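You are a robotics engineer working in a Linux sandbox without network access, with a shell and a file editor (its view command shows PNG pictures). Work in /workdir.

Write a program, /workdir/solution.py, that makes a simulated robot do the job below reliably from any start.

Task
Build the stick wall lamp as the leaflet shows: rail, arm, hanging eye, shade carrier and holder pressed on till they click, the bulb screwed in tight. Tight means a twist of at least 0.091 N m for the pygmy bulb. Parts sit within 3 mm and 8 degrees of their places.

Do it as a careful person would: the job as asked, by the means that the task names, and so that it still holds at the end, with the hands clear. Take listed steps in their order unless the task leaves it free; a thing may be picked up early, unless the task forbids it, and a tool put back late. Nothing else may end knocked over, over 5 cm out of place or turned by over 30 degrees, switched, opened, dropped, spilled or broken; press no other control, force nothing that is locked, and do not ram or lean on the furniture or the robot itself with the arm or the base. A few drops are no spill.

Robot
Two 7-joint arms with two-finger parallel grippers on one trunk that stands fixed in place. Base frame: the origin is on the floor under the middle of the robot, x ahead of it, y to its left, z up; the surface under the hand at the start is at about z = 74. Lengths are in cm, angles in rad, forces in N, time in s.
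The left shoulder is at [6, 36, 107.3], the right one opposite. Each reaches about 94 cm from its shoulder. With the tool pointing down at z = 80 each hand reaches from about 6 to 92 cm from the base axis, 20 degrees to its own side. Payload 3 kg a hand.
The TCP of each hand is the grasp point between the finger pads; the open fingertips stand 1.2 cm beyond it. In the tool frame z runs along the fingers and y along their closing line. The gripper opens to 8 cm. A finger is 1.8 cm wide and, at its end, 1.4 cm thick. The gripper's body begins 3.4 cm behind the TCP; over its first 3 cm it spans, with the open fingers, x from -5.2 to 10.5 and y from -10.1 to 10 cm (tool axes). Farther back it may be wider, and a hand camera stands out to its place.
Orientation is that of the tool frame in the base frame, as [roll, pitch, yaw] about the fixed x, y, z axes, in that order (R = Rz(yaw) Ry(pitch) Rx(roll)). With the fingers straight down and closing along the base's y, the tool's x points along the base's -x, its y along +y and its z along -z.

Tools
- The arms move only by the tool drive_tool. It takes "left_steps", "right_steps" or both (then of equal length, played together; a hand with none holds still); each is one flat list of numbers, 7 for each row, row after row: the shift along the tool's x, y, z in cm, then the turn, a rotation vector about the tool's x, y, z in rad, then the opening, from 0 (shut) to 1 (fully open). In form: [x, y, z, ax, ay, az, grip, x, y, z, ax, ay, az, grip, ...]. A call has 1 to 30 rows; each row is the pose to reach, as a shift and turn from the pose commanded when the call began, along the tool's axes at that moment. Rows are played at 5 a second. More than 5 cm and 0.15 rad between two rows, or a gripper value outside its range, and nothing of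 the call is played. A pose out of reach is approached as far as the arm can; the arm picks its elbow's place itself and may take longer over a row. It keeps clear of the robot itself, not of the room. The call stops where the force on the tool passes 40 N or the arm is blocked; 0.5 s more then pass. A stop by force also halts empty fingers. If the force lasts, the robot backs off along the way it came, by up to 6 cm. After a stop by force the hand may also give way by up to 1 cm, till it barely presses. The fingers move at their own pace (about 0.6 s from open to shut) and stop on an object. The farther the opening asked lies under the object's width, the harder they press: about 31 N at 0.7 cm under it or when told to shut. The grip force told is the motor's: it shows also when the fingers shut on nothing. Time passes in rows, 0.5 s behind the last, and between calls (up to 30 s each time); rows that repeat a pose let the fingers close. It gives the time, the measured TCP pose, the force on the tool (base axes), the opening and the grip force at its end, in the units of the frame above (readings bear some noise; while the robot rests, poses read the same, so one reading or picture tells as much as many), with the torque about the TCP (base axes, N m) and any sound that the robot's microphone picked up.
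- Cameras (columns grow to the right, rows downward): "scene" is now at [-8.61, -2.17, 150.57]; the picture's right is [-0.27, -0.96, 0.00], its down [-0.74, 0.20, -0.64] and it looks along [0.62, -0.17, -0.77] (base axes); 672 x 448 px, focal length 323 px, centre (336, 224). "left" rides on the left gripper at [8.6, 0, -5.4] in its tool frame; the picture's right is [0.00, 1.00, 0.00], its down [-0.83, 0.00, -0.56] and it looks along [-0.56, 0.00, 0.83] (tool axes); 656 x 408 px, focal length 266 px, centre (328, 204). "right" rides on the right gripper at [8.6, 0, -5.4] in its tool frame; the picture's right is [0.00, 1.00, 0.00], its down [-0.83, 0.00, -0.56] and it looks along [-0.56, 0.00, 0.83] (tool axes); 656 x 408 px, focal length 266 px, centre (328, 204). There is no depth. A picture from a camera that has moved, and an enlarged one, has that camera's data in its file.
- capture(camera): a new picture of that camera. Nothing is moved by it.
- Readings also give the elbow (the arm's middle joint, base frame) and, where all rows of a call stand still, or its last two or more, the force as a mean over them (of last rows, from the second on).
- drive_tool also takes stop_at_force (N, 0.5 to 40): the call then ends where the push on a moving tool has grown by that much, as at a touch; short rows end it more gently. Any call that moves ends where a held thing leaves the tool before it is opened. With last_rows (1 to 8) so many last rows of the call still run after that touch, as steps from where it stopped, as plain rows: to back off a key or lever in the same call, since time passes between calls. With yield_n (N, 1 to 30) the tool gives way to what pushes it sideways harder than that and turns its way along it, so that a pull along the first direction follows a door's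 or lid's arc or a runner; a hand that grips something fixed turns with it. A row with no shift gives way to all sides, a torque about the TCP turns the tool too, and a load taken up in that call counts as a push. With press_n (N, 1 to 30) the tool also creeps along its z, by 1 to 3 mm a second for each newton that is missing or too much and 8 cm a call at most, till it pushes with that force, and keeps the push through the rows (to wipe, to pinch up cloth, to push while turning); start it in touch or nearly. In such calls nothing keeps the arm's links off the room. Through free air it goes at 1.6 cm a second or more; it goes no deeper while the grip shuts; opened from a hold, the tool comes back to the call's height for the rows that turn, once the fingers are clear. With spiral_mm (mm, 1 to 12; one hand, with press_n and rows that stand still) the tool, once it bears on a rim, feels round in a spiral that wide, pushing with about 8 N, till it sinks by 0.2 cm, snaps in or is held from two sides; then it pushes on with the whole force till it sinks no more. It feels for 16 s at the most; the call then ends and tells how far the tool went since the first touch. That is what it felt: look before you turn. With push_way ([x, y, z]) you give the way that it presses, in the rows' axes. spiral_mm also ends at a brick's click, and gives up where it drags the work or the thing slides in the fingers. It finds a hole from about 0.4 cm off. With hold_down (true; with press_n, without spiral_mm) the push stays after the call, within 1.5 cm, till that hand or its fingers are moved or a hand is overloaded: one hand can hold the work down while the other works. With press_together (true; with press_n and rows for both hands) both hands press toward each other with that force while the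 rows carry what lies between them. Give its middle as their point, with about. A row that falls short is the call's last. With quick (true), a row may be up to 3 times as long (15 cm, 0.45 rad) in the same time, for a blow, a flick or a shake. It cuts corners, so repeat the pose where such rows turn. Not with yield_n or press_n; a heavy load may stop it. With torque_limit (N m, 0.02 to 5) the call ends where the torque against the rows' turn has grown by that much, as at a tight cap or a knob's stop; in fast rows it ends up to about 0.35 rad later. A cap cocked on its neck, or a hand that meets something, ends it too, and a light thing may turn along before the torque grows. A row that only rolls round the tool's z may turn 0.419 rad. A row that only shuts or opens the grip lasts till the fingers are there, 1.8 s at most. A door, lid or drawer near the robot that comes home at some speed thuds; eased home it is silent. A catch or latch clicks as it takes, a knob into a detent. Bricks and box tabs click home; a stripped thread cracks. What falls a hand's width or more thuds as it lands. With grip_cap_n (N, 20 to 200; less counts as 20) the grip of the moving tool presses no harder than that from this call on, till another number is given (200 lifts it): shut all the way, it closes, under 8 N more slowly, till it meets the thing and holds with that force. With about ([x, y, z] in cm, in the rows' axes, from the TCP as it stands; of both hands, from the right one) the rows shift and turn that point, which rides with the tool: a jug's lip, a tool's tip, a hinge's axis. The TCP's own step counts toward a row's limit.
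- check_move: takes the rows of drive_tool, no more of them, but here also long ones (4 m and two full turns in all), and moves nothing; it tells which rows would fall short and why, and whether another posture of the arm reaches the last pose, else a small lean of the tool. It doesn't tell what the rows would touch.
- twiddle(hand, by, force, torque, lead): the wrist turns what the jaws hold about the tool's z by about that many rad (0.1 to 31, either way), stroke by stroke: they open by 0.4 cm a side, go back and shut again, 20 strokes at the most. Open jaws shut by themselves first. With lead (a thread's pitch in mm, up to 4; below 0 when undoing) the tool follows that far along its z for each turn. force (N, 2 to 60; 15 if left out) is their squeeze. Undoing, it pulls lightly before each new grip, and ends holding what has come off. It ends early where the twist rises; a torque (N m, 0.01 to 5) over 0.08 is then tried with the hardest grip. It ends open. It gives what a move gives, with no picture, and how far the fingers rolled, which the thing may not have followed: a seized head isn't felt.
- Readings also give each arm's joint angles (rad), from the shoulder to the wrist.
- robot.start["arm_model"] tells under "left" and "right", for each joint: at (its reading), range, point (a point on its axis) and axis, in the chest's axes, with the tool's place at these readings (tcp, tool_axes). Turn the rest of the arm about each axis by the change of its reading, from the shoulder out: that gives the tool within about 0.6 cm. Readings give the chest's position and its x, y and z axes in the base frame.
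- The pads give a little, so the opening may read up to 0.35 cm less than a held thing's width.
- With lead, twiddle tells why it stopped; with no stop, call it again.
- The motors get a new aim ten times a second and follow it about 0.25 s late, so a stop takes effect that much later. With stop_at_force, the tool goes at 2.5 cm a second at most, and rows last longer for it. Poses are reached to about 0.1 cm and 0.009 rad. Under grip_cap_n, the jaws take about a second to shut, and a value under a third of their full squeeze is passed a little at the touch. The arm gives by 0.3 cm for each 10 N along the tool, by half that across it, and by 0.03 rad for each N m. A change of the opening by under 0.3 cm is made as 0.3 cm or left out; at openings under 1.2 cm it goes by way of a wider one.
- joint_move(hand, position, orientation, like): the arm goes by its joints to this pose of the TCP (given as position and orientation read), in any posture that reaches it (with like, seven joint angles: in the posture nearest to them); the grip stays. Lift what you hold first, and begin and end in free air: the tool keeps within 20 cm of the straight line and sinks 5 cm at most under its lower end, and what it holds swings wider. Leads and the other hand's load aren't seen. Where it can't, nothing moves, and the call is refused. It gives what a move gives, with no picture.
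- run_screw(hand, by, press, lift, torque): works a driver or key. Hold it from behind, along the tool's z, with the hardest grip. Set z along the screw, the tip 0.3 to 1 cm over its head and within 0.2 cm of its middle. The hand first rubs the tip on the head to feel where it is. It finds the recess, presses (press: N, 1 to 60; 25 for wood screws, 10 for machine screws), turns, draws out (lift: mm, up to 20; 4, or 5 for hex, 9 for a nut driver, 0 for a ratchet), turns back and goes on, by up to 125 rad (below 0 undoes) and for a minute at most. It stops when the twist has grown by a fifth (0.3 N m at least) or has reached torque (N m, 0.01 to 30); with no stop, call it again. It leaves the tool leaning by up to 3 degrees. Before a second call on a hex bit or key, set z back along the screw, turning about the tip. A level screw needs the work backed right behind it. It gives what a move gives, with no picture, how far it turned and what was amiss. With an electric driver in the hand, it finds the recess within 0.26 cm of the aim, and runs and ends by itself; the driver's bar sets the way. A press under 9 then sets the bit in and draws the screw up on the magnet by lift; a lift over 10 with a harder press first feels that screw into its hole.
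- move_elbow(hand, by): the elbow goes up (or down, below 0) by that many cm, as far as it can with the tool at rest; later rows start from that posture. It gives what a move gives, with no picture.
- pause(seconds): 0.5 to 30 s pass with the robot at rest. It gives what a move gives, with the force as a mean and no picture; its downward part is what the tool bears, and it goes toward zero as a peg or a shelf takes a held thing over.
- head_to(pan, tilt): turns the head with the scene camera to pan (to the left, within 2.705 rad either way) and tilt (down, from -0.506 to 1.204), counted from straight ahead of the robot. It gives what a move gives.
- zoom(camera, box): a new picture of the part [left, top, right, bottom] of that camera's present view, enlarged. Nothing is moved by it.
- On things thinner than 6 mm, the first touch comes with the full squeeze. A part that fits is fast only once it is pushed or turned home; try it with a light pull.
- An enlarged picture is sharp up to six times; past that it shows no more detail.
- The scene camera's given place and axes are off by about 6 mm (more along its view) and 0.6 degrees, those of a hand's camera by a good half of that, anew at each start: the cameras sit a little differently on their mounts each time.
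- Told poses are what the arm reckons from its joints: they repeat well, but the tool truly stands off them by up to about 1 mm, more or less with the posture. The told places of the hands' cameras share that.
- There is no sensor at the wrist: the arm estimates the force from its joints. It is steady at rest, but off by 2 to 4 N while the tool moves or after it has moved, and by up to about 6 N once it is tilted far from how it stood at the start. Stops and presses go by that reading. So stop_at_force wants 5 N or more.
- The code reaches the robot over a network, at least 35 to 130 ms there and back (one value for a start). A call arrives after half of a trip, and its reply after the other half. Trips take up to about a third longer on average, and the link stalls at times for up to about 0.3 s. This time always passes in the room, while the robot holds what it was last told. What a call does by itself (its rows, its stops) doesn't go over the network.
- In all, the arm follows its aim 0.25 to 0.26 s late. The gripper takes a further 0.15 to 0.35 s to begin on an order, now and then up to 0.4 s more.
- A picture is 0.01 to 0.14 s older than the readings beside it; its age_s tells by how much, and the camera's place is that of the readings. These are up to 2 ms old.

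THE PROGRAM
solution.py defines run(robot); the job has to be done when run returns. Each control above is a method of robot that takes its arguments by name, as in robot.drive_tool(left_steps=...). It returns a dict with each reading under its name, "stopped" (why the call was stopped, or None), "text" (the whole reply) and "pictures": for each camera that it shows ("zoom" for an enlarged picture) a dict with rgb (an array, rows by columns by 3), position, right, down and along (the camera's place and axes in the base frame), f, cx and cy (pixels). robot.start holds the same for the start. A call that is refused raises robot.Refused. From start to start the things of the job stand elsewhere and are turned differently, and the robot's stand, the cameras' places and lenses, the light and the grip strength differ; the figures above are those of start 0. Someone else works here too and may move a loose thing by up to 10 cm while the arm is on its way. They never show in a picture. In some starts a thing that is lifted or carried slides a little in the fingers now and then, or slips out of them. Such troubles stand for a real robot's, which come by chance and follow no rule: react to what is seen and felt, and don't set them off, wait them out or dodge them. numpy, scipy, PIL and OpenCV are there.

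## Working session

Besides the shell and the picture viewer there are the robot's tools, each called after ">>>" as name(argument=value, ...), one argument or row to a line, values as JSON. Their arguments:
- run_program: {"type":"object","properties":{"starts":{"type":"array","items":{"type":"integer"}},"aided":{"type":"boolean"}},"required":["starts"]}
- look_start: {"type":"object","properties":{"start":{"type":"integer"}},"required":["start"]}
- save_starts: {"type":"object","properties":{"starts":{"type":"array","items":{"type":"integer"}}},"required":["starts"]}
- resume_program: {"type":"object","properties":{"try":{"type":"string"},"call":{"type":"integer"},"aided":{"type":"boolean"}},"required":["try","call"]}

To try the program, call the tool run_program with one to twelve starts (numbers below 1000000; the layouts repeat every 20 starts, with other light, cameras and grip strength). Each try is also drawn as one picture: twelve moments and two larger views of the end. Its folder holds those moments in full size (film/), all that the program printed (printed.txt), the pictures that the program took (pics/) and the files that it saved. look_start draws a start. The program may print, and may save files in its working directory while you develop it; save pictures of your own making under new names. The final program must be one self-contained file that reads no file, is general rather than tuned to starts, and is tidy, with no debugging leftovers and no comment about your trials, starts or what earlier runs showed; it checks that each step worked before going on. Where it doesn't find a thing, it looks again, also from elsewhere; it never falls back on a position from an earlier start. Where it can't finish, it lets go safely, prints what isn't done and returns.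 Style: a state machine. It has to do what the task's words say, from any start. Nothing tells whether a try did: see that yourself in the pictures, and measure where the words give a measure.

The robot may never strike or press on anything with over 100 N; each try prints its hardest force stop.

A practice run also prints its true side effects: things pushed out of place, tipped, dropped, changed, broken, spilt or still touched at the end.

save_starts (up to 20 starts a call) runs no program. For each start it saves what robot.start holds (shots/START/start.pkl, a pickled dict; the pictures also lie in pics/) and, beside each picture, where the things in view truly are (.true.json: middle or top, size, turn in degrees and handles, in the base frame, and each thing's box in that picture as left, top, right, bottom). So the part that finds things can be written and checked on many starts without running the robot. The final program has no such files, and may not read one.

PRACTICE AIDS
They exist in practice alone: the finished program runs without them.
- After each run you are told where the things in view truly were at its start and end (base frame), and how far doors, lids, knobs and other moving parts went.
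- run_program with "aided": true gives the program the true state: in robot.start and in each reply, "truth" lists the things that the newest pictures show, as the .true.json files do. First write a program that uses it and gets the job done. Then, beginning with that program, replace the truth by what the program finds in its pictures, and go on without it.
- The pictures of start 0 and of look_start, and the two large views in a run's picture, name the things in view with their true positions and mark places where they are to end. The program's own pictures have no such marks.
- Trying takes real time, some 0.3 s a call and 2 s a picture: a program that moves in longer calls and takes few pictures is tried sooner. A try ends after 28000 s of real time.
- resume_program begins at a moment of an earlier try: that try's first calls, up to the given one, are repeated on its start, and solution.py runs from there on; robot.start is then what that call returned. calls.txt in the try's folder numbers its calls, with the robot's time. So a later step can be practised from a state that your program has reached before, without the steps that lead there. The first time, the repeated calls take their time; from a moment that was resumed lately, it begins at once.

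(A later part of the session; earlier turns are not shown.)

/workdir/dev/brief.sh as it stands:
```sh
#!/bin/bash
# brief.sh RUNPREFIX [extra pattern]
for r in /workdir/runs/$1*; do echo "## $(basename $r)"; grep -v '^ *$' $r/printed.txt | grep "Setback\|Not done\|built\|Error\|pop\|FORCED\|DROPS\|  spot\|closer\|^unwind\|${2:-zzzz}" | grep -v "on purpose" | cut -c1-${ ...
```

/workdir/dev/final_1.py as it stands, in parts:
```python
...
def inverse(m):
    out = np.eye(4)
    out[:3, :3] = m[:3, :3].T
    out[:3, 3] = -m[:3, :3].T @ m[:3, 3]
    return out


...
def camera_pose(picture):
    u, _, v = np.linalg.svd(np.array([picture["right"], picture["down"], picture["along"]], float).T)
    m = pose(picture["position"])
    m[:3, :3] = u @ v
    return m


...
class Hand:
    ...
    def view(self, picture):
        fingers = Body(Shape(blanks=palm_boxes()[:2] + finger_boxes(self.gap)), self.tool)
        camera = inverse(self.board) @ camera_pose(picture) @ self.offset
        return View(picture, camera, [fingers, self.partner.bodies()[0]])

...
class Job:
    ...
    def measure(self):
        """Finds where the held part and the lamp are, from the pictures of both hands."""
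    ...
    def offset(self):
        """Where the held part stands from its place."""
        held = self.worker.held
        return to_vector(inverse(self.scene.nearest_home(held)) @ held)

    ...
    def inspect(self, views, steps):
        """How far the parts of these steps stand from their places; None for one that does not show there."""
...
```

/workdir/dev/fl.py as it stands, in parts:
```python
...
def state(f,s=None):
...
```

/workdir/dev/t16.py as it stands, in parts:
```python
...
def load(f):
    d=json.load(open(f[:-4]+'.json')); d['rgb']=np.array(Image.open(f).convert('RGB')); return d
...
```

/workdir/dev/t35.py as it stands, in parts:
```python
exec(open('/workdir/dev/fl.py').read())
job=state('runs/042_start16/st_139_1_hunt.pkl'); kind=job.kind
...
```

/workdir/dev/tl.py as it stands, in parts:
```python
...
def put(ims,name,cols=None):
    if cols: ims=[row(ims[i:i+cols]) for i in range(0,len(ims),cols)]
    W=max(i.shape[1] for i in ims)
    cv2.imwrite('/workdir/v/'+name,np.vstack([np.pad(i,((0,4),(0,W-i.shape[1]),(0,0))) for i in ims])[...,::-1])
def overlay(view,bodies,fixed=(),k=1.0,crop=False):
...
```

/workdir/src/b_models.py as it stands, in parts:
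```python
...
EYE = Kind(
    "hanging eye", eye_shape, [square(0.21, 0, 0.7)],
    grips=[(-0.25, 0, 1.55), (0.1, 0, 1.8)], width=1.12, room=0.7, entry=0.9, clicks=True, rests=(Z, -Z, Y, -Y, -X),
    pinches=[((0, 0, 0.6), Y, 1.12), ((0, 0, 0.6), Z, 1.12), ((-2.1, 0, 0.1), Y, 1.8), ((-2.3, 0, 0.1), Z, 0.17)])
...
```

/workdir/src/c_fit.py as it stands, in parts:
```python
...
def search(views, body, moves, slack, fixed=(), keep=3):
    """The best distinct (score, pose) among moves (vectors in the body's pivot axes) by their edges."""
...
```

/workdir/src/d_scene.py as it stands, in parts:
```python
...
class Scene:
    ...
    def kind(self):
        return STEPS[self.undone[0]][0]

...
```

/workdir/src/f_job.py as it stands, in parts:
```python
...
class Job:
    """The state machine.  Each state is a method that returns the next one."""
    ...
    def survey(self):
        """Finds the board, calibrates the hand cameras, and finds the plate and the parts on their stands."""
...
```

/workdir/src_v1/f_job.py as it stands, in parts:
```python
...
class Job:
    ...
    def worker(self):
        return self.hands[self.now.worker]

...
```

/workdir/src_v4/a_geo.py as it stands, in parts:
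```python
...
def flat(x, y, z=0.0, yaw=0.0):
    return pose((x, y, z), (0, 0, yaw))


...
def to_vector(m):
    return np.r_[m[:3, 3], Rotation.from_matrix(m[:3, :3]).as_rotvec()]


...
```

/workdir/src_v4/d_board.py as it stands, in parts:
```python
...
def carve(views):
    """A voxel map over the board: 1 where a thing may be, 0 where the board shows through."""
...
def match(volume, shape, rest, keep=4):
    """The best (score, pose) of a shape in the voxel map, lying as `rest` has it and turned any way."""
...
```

```bash
cd /workdir && cat > solution.py <<'EOF'
def run(robot):
    print(robot.start.get('heard'), robot.start.get('text', '')[:700])
EOF
python3 -c "
from PIL import Image
def sheet(run,N,out,c=4):
    import glob
    ims=[Image.open(glob.glob('runs/%s/pics/%03d_*.png'%(run,n))[0]).convert('RGB').rotate(180) for n in N]
    w,h=400,249
    o=Image.new('RGB',(c*w,-(-len(ims)//c)*h))
    for k,i in enumerate(ims):o.paste(i.resize((w,h)),((k%c)*w,(k//c)*h))
    o.save(out)
sheet('043_start113',[10,16,21,26,208,231,253,276,298,303,308,324],'v/a.png')
sheet('043_start116',[160,161,436,437,496,503,507,512,590,597,633,634],'v/b.png')
"; sed -n 275,385p runs/043_start118/calls.txt | awk '{printf "%s %s %s;",$1,$2,substr($4,1,5)}'; W=200 bash dev/brief.sh 044_start118 "=====\|check"
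```

```text
275 345.6 drive;276 348.8 drive;277 350.0 drive;278 351.5 drive;279 353.1 drive;280 354.3 pause;281 354.4 zoom;282 354.5 zoom;283 355.7 check;284 357.1 drive;285 359.7 drive;286 361.1 drive;287 361.2 check;288 362.4 drive;289 365.2 drive;290 365.4 check;291 366.8 joint;292 368.1 joint;293 369.4 joint;294 370.8 joint;295 370.9 check;296 371.9 drive;297 372.1 check;298 373.1 drive;299 373.3 check;300 376.1 drive;301 377.5 drive;302 378.5 drive;303 378.7 check;304 379.9 drive;305 382.7 drive;306 382.9 check;307 385.7 drive;308 387.1 drive;309 388.1 drive;310 388.2 check;311 389.4 drive;312 392.2 drive;313 392.4 check;314 395.0 drive;315 396.2 drive;316 397.2 drive;317 398.8 check;318 399.8 drive;319 403.2 drive;320 403.4 check;321 404.4 drive;322 404.6 check;323 407.4 drive;324 409.1 drive;325 410.3 drive;326 410.4 check;327 414.6 drive;328 419.2 drive;329 422.4 drive;330 422.6 check;331 422.7 check;332 422.9 check;333 423.0 check;334 423.2 check;335 424.7 drive;336 428.3 drive;337 428.4 check;338 428.6 check;339 428.7 check;340 428.8 check;341 430.4 drive;342 432.2 joint;343 434.0 joint;344 435.7 joint;345 437.5 joint;346 438.5 drive;347 438.7 check;348 441.4 drive;349 443.1 drive;350 444.1 drive;351 444.2 check;352 448.8 drive;353 453.8 drive;354 457.3 drive;355 457.4 check;356 457.6 check;357 459.8 drive;358 464.0 drive;359 468.0 drive;360 469.0 drive;361 469.1 check;362 470.4 drive;363 473.1 drive;364 473.3 check;365 474.7 joint;366 476.0 joint;367 477.4 joint;368 478.7 joint;369 483.5 check;370 484.5 drive;371 484.6 check;372 485.6 drive;373 485.8 check;374 486.8 drive;375 486.9 check;376 488.3 drive;377 488.5 check;378 490.3 drive;379 493.5 drive;380 493.6 check;381 494.8 pause;382 494.9 zoom;383 496.0 drive;384 498.6 drive;385 500.4 drive;## 044_start118
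 1 ===== rail 54.4
 1 ===== brace 111.5
 1 ===== brace 146.3
 1 ===== arm 178.5
 1 ===== hanging eye 220.2
 1    check  row 4 (row 4: the arm would meet the other arm; short by 2.3 cm and 0.0 rad; another posture of the arm reaches the last pose)
 1 ===== shade carrier 261.8
 1 ===== holder 307.1
 1 ===== bulb 371.8
 1 unwind left [ 0.901 -0.492 -0.147  2.909  1.6    0.133 -1.854] 0.0 2.5
 1    check  row 1 (row 1: the arm would meet the robot's body; short by 1.0 cm and 0.0 rad; another posture of the arm reaches the last pose)
 2    check  row 4, 5, 6 (row 4: joint 2, 7 at its end (1 is at the shoulder); short by 3.3 cm and 2.199 rad; another posture of the arm reaches the last pose)
 1    check  row 4, 5, 6 (row 4: joint 2, 7 at its end (1 is at the shoulder); short by 4.2 cm and 2.234 rad; another posture of the arm reaches the last pose)
 2    check  row 4, 5, 6 (row 4: joint 2, 7 at its end (1 is at the shoulder); short by 3.3 cm and 2.199 rad; another posture of the arm reaches the last pose)
 1    check  row 4, 5, 6 (row 4: joint 2, 7 at its end (1 is at the shoulder); short by 4.2 cm and 2.234 rad; another posture of the arm reaches the last pose)
 1 unwind right [ 0.789 -0.73  -1.016  2.953 -0.859  0.841 -3.374] 0.0 2.5
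 1 ===== shade 630.0
 1 unwind left [ 1.286 -0.318 -0.499  2.71   1.868  0.049 -2.147] 0.0 2.5
 1 unwind left [ 1.368 -0.337 -0.579  2.705  1.881  0.026 -2.173] 0.0 2.5
 1 The lamp is built.
```

>>> resume_program(
  try="043_start121",
  call=370,
)

```text
start 121: the program ran to its end; ended at 495 s after 0 calls; force stops 0; side effects: wl holder is still touched; picture: runs/045_start121/film.png
truly, at the start (base frame, cm): slatted back plate middle [51.9, -6.7, 76.6], turned -91.0 degrees; triangle brace middle [50.8, 11.8, 79.1], turned -91.0 degrees; triangle brace middle [57.8, 11.6, 79.1], turned -91.0 degrees; drum shade middle [54.7, -36.3, 81.6], turned -91.0 degrees; notched rail middle [41.8, 14.0, 77.2], turned -91.0 degrees; forked arm middle [56.5, 22.2, 81.8], turned -91.0 degrees; hanging eye middle [46.1, 24.6, 76.5], turned -91.0 degrees; shade carrier middle [42.0, -25.5, 77.2], turned -91.0 degrees; ribbed bulb holder middle [54.0, -25.8, 78.1], turned -91.0 degrees; pygmy bulb middle [41.7, -36.0, 79.1], turned -91.0 degrees; stick wall lamp leaflet middle [80.4, -11.7, 87.3], turned -99.0 degrees; green craft board middle [49.9, -6.7, 76.1], turned -91.0 degrees
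truly, at the end (base frame, cm): slatted back plate middle [52.0, -6.8, 76.6], turned -91.0 degrees; triangle brace middle [50.9, -0.8, 79.7], turned -91.0 degrees; triangle brace middle [53.3, -0.9, 79.7], turned -91.0 degrees; drum shade middle [54.7, -36.3, 81.6], turned -91.0 degrees; notched rail middle [52.0, -5.5, 77.0], turned -91.0 degrees; forked arm middle [52.1, -2.8, 82.5], turned -91.0 degrees; hanging eye middle [52.2, 4.2, 77.1], turned -91.0 degrees; shade carrier middle [52.1, -2.7, 88.5], turned -91.0 degrees; ribbed bulb holder middle [52.1, -2.7, 91.1], turned -91.0 degrees; pygmy bulb middle [41.7, -36.0, 79.1], turned -91.0 degrees; green craft board middle [49.9, -6.7, 76.1], turned -91.0 degrees; stick wall lamp leaflet middle [80.4, -11.7, 87.3], turned -99.0 degrees
snap t: 494.9
left_position: [47.36, 10.71, 97.75]
left_orientation: [-3.138, 0.745, 1.906]
left_force: [-1.8, -0.9, 0.0]
left_torque: [-0.04, -0.01, 0.23]
left_finger_gap: 1.9
left_grasp_force: 0.2
left_joint angles: [-1.316, 0.705, 1.571, 2.698, -0.67, 0.075, -0.463]
left_elbow: [19.18, 53.69, 131.39]
right_position: [52.12, -2.63, 94.24]
right_orientation: [-3.138, 0.002, -1.59]
right_force: [0.2, -0.6, 10.5]
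right_torque: [0.03, 0.04, 0.12]
right_finger_gap: 2.75
right_grasp_force: 37.2
right_joint angles: [0.653, 0.225, -0.026, 2.133, 0.009, 0.78, -0.93]
right_elbow: [18.09, -27.0, 136.3]
right joints allow a turn about the tool's z of: [3.142, -2.793]
chest position: [-0.02, 0.0, 107.31]
ch
```

View /workdir/v/a.png

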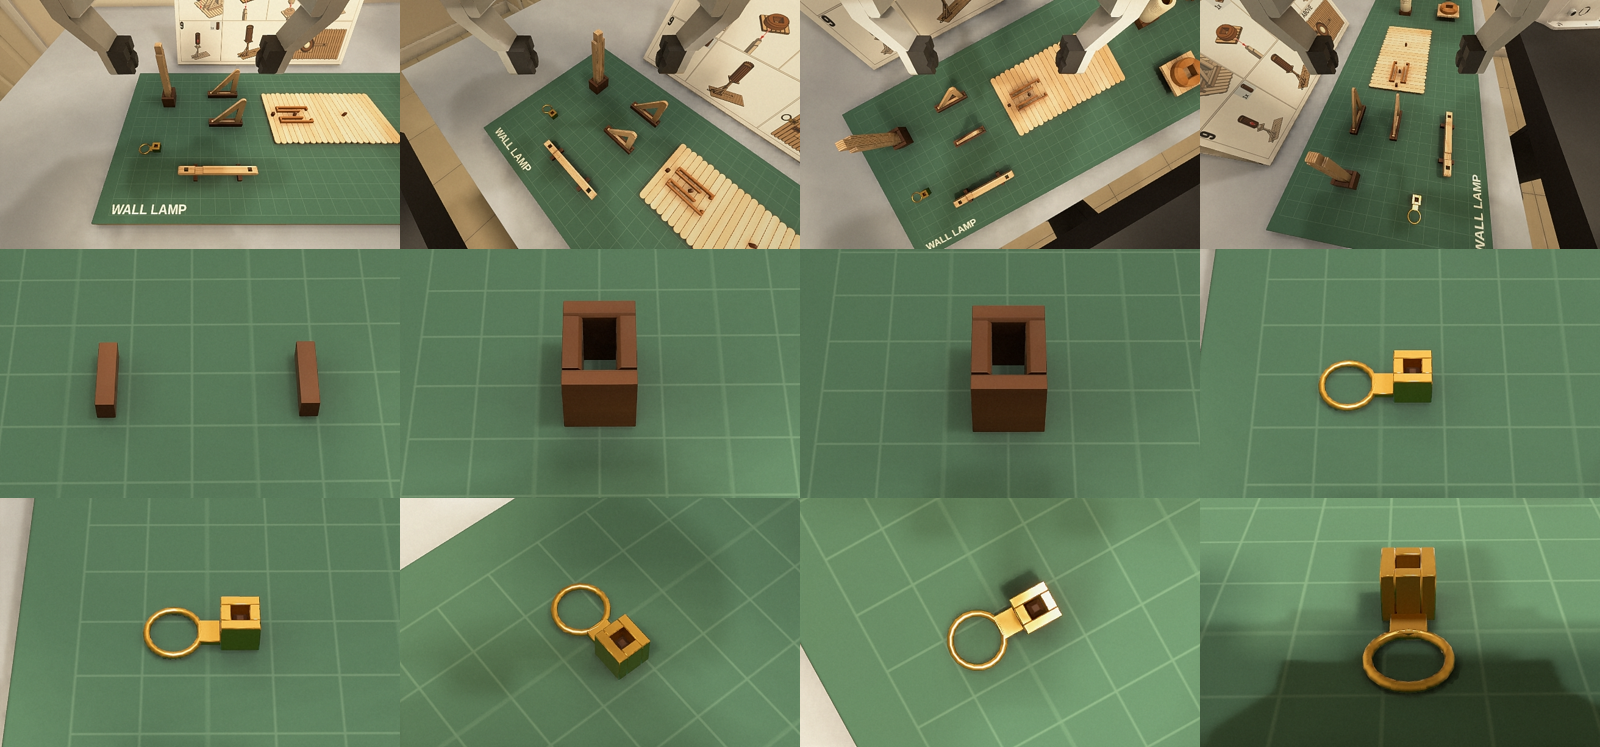

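View /workdir/v/b.png

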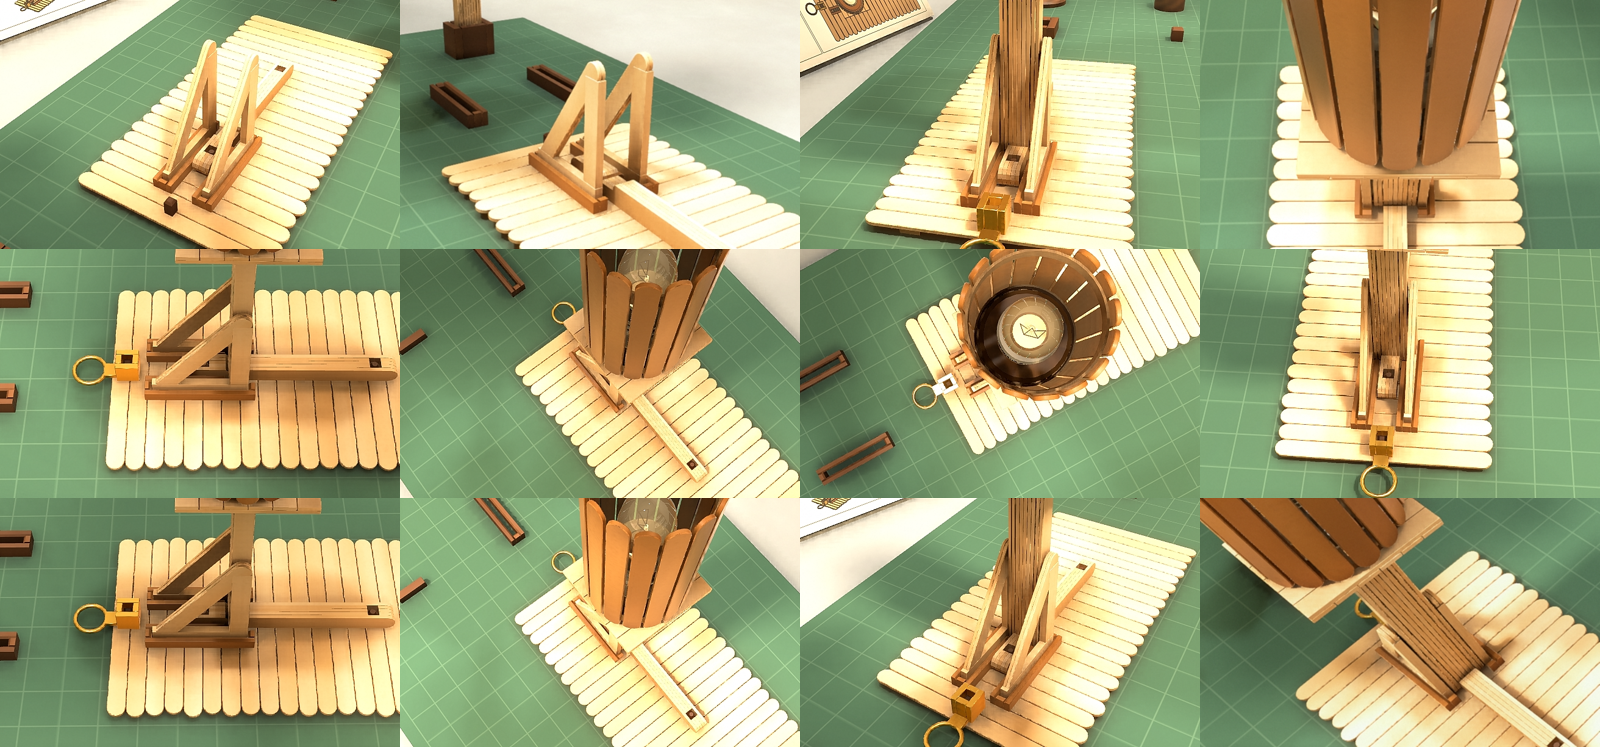

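```bash
cd /workdir && cp dev/final_1.py solution.py && cat >> dev/fl.py <<'EOF'

def pic_of(run,n):
    import json
    from PIL import Image
    p=glob.glob('/workdir/runs/%s/pics/%03d_*.png'%(run,n))[0]
    return dict(json.load(open(p[:-3]+'json')),rgb=np.array(Image.open(p).convert('RGB')))
def serve(job,run,*ns):
    """look_at gives these pictures of another run."""
    def look_at(points):
        P=[pic_of(run,n) for n in ns]; H=(job.worker,job.worker.partner)
        for h,p in zip(H,P):
            t=camera_pose(p)@inverse(h.mount); st=job.link.readings
            st[h.side+'_position']=t[:3,3]; st[h.side+'_orientation']=Rotation.from_matrix(t[:3,:3]).as_euler('xyz')
        return tuple(h.view(p) for h,p in zip(H,P))
    job.look_at=look_at; look_at(None)
EOF
ls runs/044_start121 | grep "st_.*_6_"; ls runs/044_start116 | grep "st_.*_9_"
cat > dev/t36.py <<'EOF'
exec(open('/workdir/dev/fl.py').read())
IM=[]
def show(n,V,B): IM.extend(overlay(v,B)[::-1,::-1] for v in V)
job=state(sorted(glob.glob('runs/044_start121/st_*_6_align.pkl'))[0]); serve(job,'043_start121',414,415); job.measure(); print(job.offset())
for ns in ((436,437),(633,634)):
    job=state(sorted(glob.glob('runs/044_start116/st_*_9_review.pkl'))[0]); job.worker=job.hands[0]; serve(job,'043_start116',*ns)
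    job.inspect(job.look_at(None),[1,2])
put(IM,'a.png',2)
EOF
python3 dev/t36.py
```

```text
st_250_6_approach.pkl
st_261_6_pick.pkl
st_265_6_carry.pkl
st_272_6_align.pkl
st_276_6_insert.pkl
st_278_6_press.pkl
st_280_6_release.pkl
st_390_9_review.pkl
st_396_9_finish.pkl
measure: slid [ 0.136 -0.093  1.923  0.002  0.002 -0.192] sup 0.67/46 lamp [-0.006  2.148  0.018 -0.006 -0.004  0.007] sup 0.72/114
[-0.055  0.004  0.142 -0.011 -0.008 -0.599]
inspect (array([ 0.032, -0.005, -0.027, -0.001, -0.002,  0.   ]), '0.85/30') (array([ 0.32 ,  0.026, -0.185,  0.002, -0.005, -0.001]), '0.77/34') lamp [ 0.125  1.876 -0.013] 0.71
inspect (array([-0.024, -0.007, -0.019,  0.002,  0.   ,  0.004]), '0.79/39') (array([ 0.016, -0.024, -0.011,  0.001,  0.001,  0.007]), '0.74/52') lamp [ 0.137  1.884 -0.013] 0.72
```

View /workdir/v/a.png

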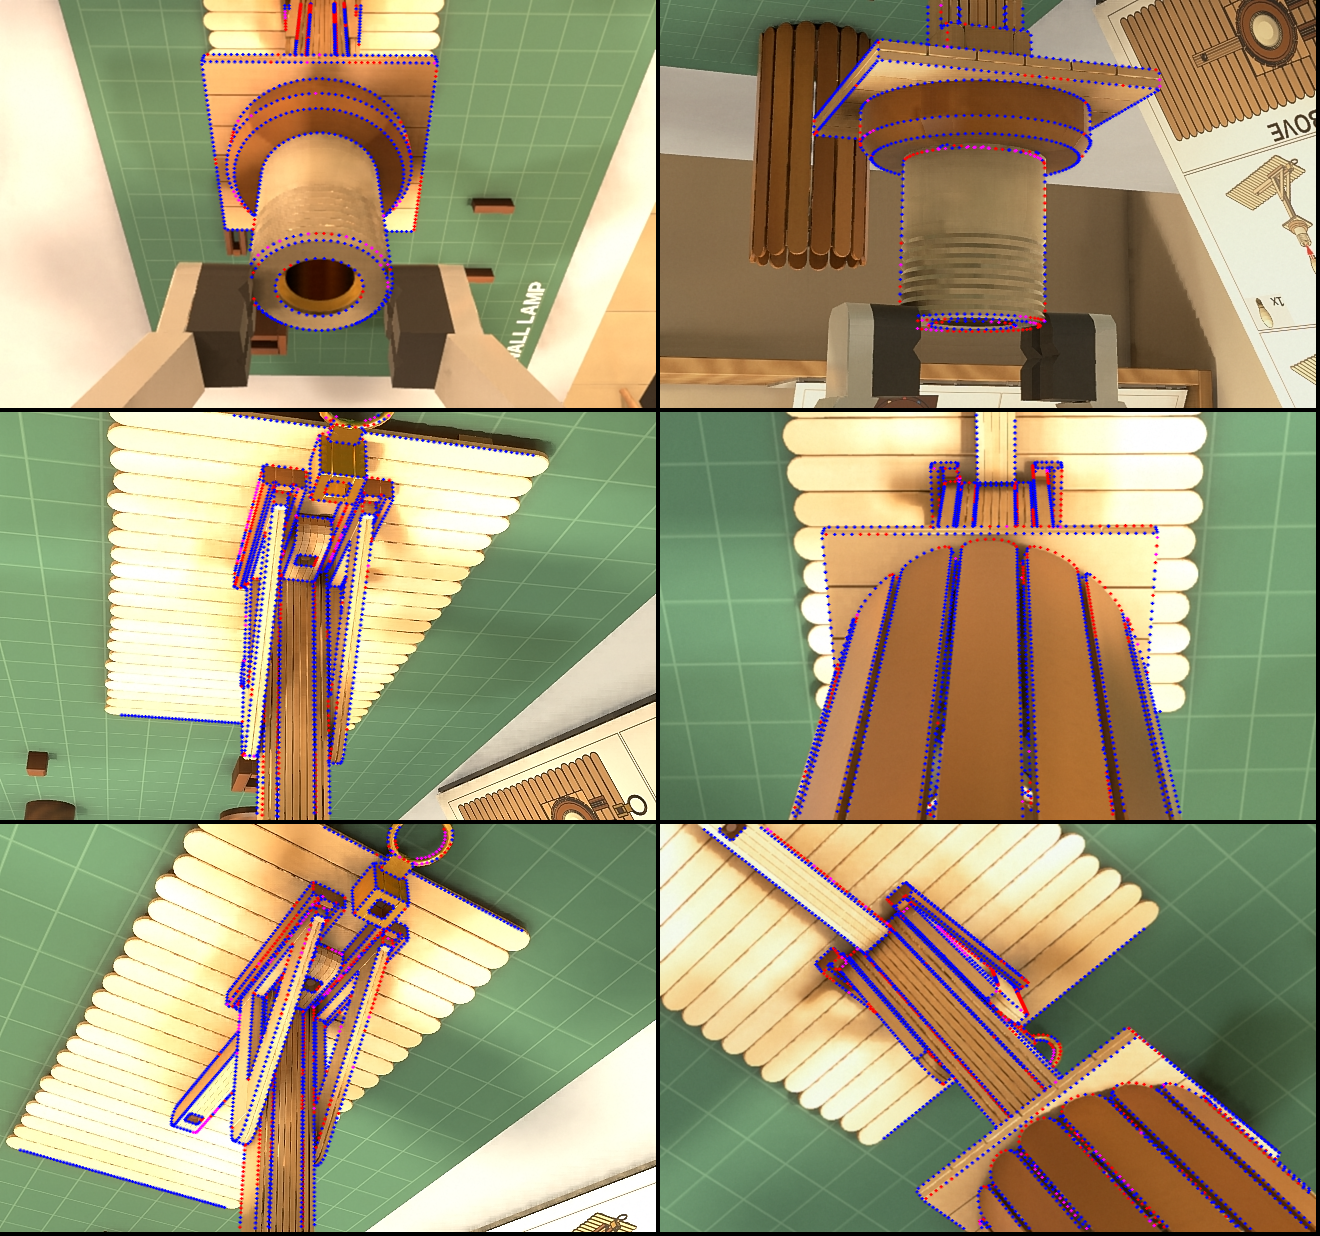

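```bash
cd /workdir && cat >> dev/fl.py <<'EOF'

def survey_of(run):
    """A job that has done its survey on the pictures of a run."""
    import re,os
    s=int(re.search(r'start(\d+)',run).group(1))
    st=pickle.load(open('/workdir/shots/%d/start.pkl'%(s%20),'rb'))
    names=sorted(os.path.basename(p) for p in glob.glob('/workdir/runs/%s/pics/*.png'%run))
    Q={c:[int(n[:3]) for n in names if c in n and n[:3]!='000' and n[3]=='_'] for c in ('scene','left','right')}
    class R:
        start=st
        class Refused(Exception): pass
        def capture(self,camera): return {'pictures':{camera:pic_of(run,Q[camera].pop(0))}}
    job=Job(R())
    for h in job.hands:
        def look(*a,h=h):
            t=camera_pose(pic_of(run,Q[h.side][0]))@inverse(h.mount); r=job.link.readings
            r[h.side+'_position']=t[:3,3]; r[h.side+'_orientation']=Rotation.from_matrix(t[:3,:3]).as_euler('xyz'); return True
        def park(h=h):
            t=h.board@h.parking; r=job.link.readings
            r[h.side+'_position']=t[:3,3]; r[h.side+'_orientation']=Rotation.from_matrix(t[:3,:3]).as_euler('xyz')
        h.look_down_on=look; h.park=park
    job.survey(); return job
EOF
cat > dev/t37.py <<'EOF'
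exec(open('/workdir/dev/fl.py').read())
job=survey_of(sys.argv[1])
print([(i.kind.name,to_vector(i.pose)[[0,1,5]].round(2)) for i in job.scene.items])
vol=carve(job.views)
for s,at in match(vol,EYE.stored,flat(0,0,0),keep=10): print('%.2f'%s,to_vector(at)[[0,1,5]])
put([np.repeat((vol[:,:,k].T[::-1,:,None]*255).astype(np.uint8),3,2).repeat(4,0).repeat(4,1) for k in (0,2)],'a.png')
EOF
python3 dev/t37.py 043_start113 | cut -c1-400; nproc
```

```text
calib left 4 [45.15  -7.317 75.914  0.001 -0.002 -1.603] [-0.137 -0.359 -0.445 -0.009 -0.003  0.004] 1.460932778385728
calib right 4 [45.218 -7.239 75.955  0.001 -0.003 -1.604] [ 0.197 -0.208  0.295 -0.002 -0.006  0.008] 1.3296841958437067
  standing 0.97 0.60/797 [-0.002  1.997  0.   ]
  standing 0.99 0.68/280 [-20.502  -8.504  -0.001]
  standing 0.97 0.73/256 [-18.495   0.481  -0.002]
  standing 0.85 0.77/223 [-18.494   7.489  -0.001]
  standing 0.90 0.55/253 [-28.999   6.     -3.135]
  standing 0.72 0.17/204 [29.228 -7.271 -0.683]
  standing 0.94 0.26/84 [-29.924  -4.455  -0.646]
  standing 0.89 0.34/130 [-18.055   0.442  -3.102]
  standing 0.87 0.37/101 [-20.85    7.459  -3.108]
  standing 0.87 0.26/118 [-17.309   7.302   3.133]
  standing 0.98 0.73/431 [19.002 -7.497 -1.57 ]
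  standing 0.86 0.20/283 [29.159  5.14   1.873]
  standing 1.00 0.67/233 [18.995  4.489 -0.001]
  standing 0.88 0.23/188 [29.707 -7.57   3.119]
  standing 0.84 0.20/181 [-29.063   5.683  -1.912]
  standing 0.98 0.66/128 [29.501 -7.51   1.703]
  standing 0.89 0.24/169 [19.026  4.288  1.107]
  standing 0.86 0.28/126 [-29.199   5.885  -0.23 ]
  standing 0.80 0.49/1014 [29.499  5.519 -0.755]
[('shade carrier', array([19.  , -7.5 , -1.57])), ('brace', array([-18.49,   0.48,  -0.  ])), ('rail', array([-20.5,  -8.5,  -0. ])), ('holder', array([19.  ,  4.49, -0.  ])), ('bulb', array([29.5 , -7.51,  1.7 ])), ('brace', array([-18.49,   7.49,  -0.  ])), ('arm', array([-29.  ,   6.  ,  -3.13])), ('shade', array([29.5 ,  5.52, -0.75]))]
0.94 [-30.164  -4.523  -0.898]
0.89 [-16.22   0.6    0.  ]
0.87 [-20.68    7.5     3.142]
0.87 [-16.78    7.5     3.142]
0.86 [-20.437   0.55    1.346]
0.86 [-20.663   0.65   -1.795]
0.83 [-16.15    0.637  -2.917]
0.82 [-17.137  -8.65   -1.346]
0.81 [-23.737  -8.45    1.346]
0.80 [-29.1     7.48    1.571]
2
```

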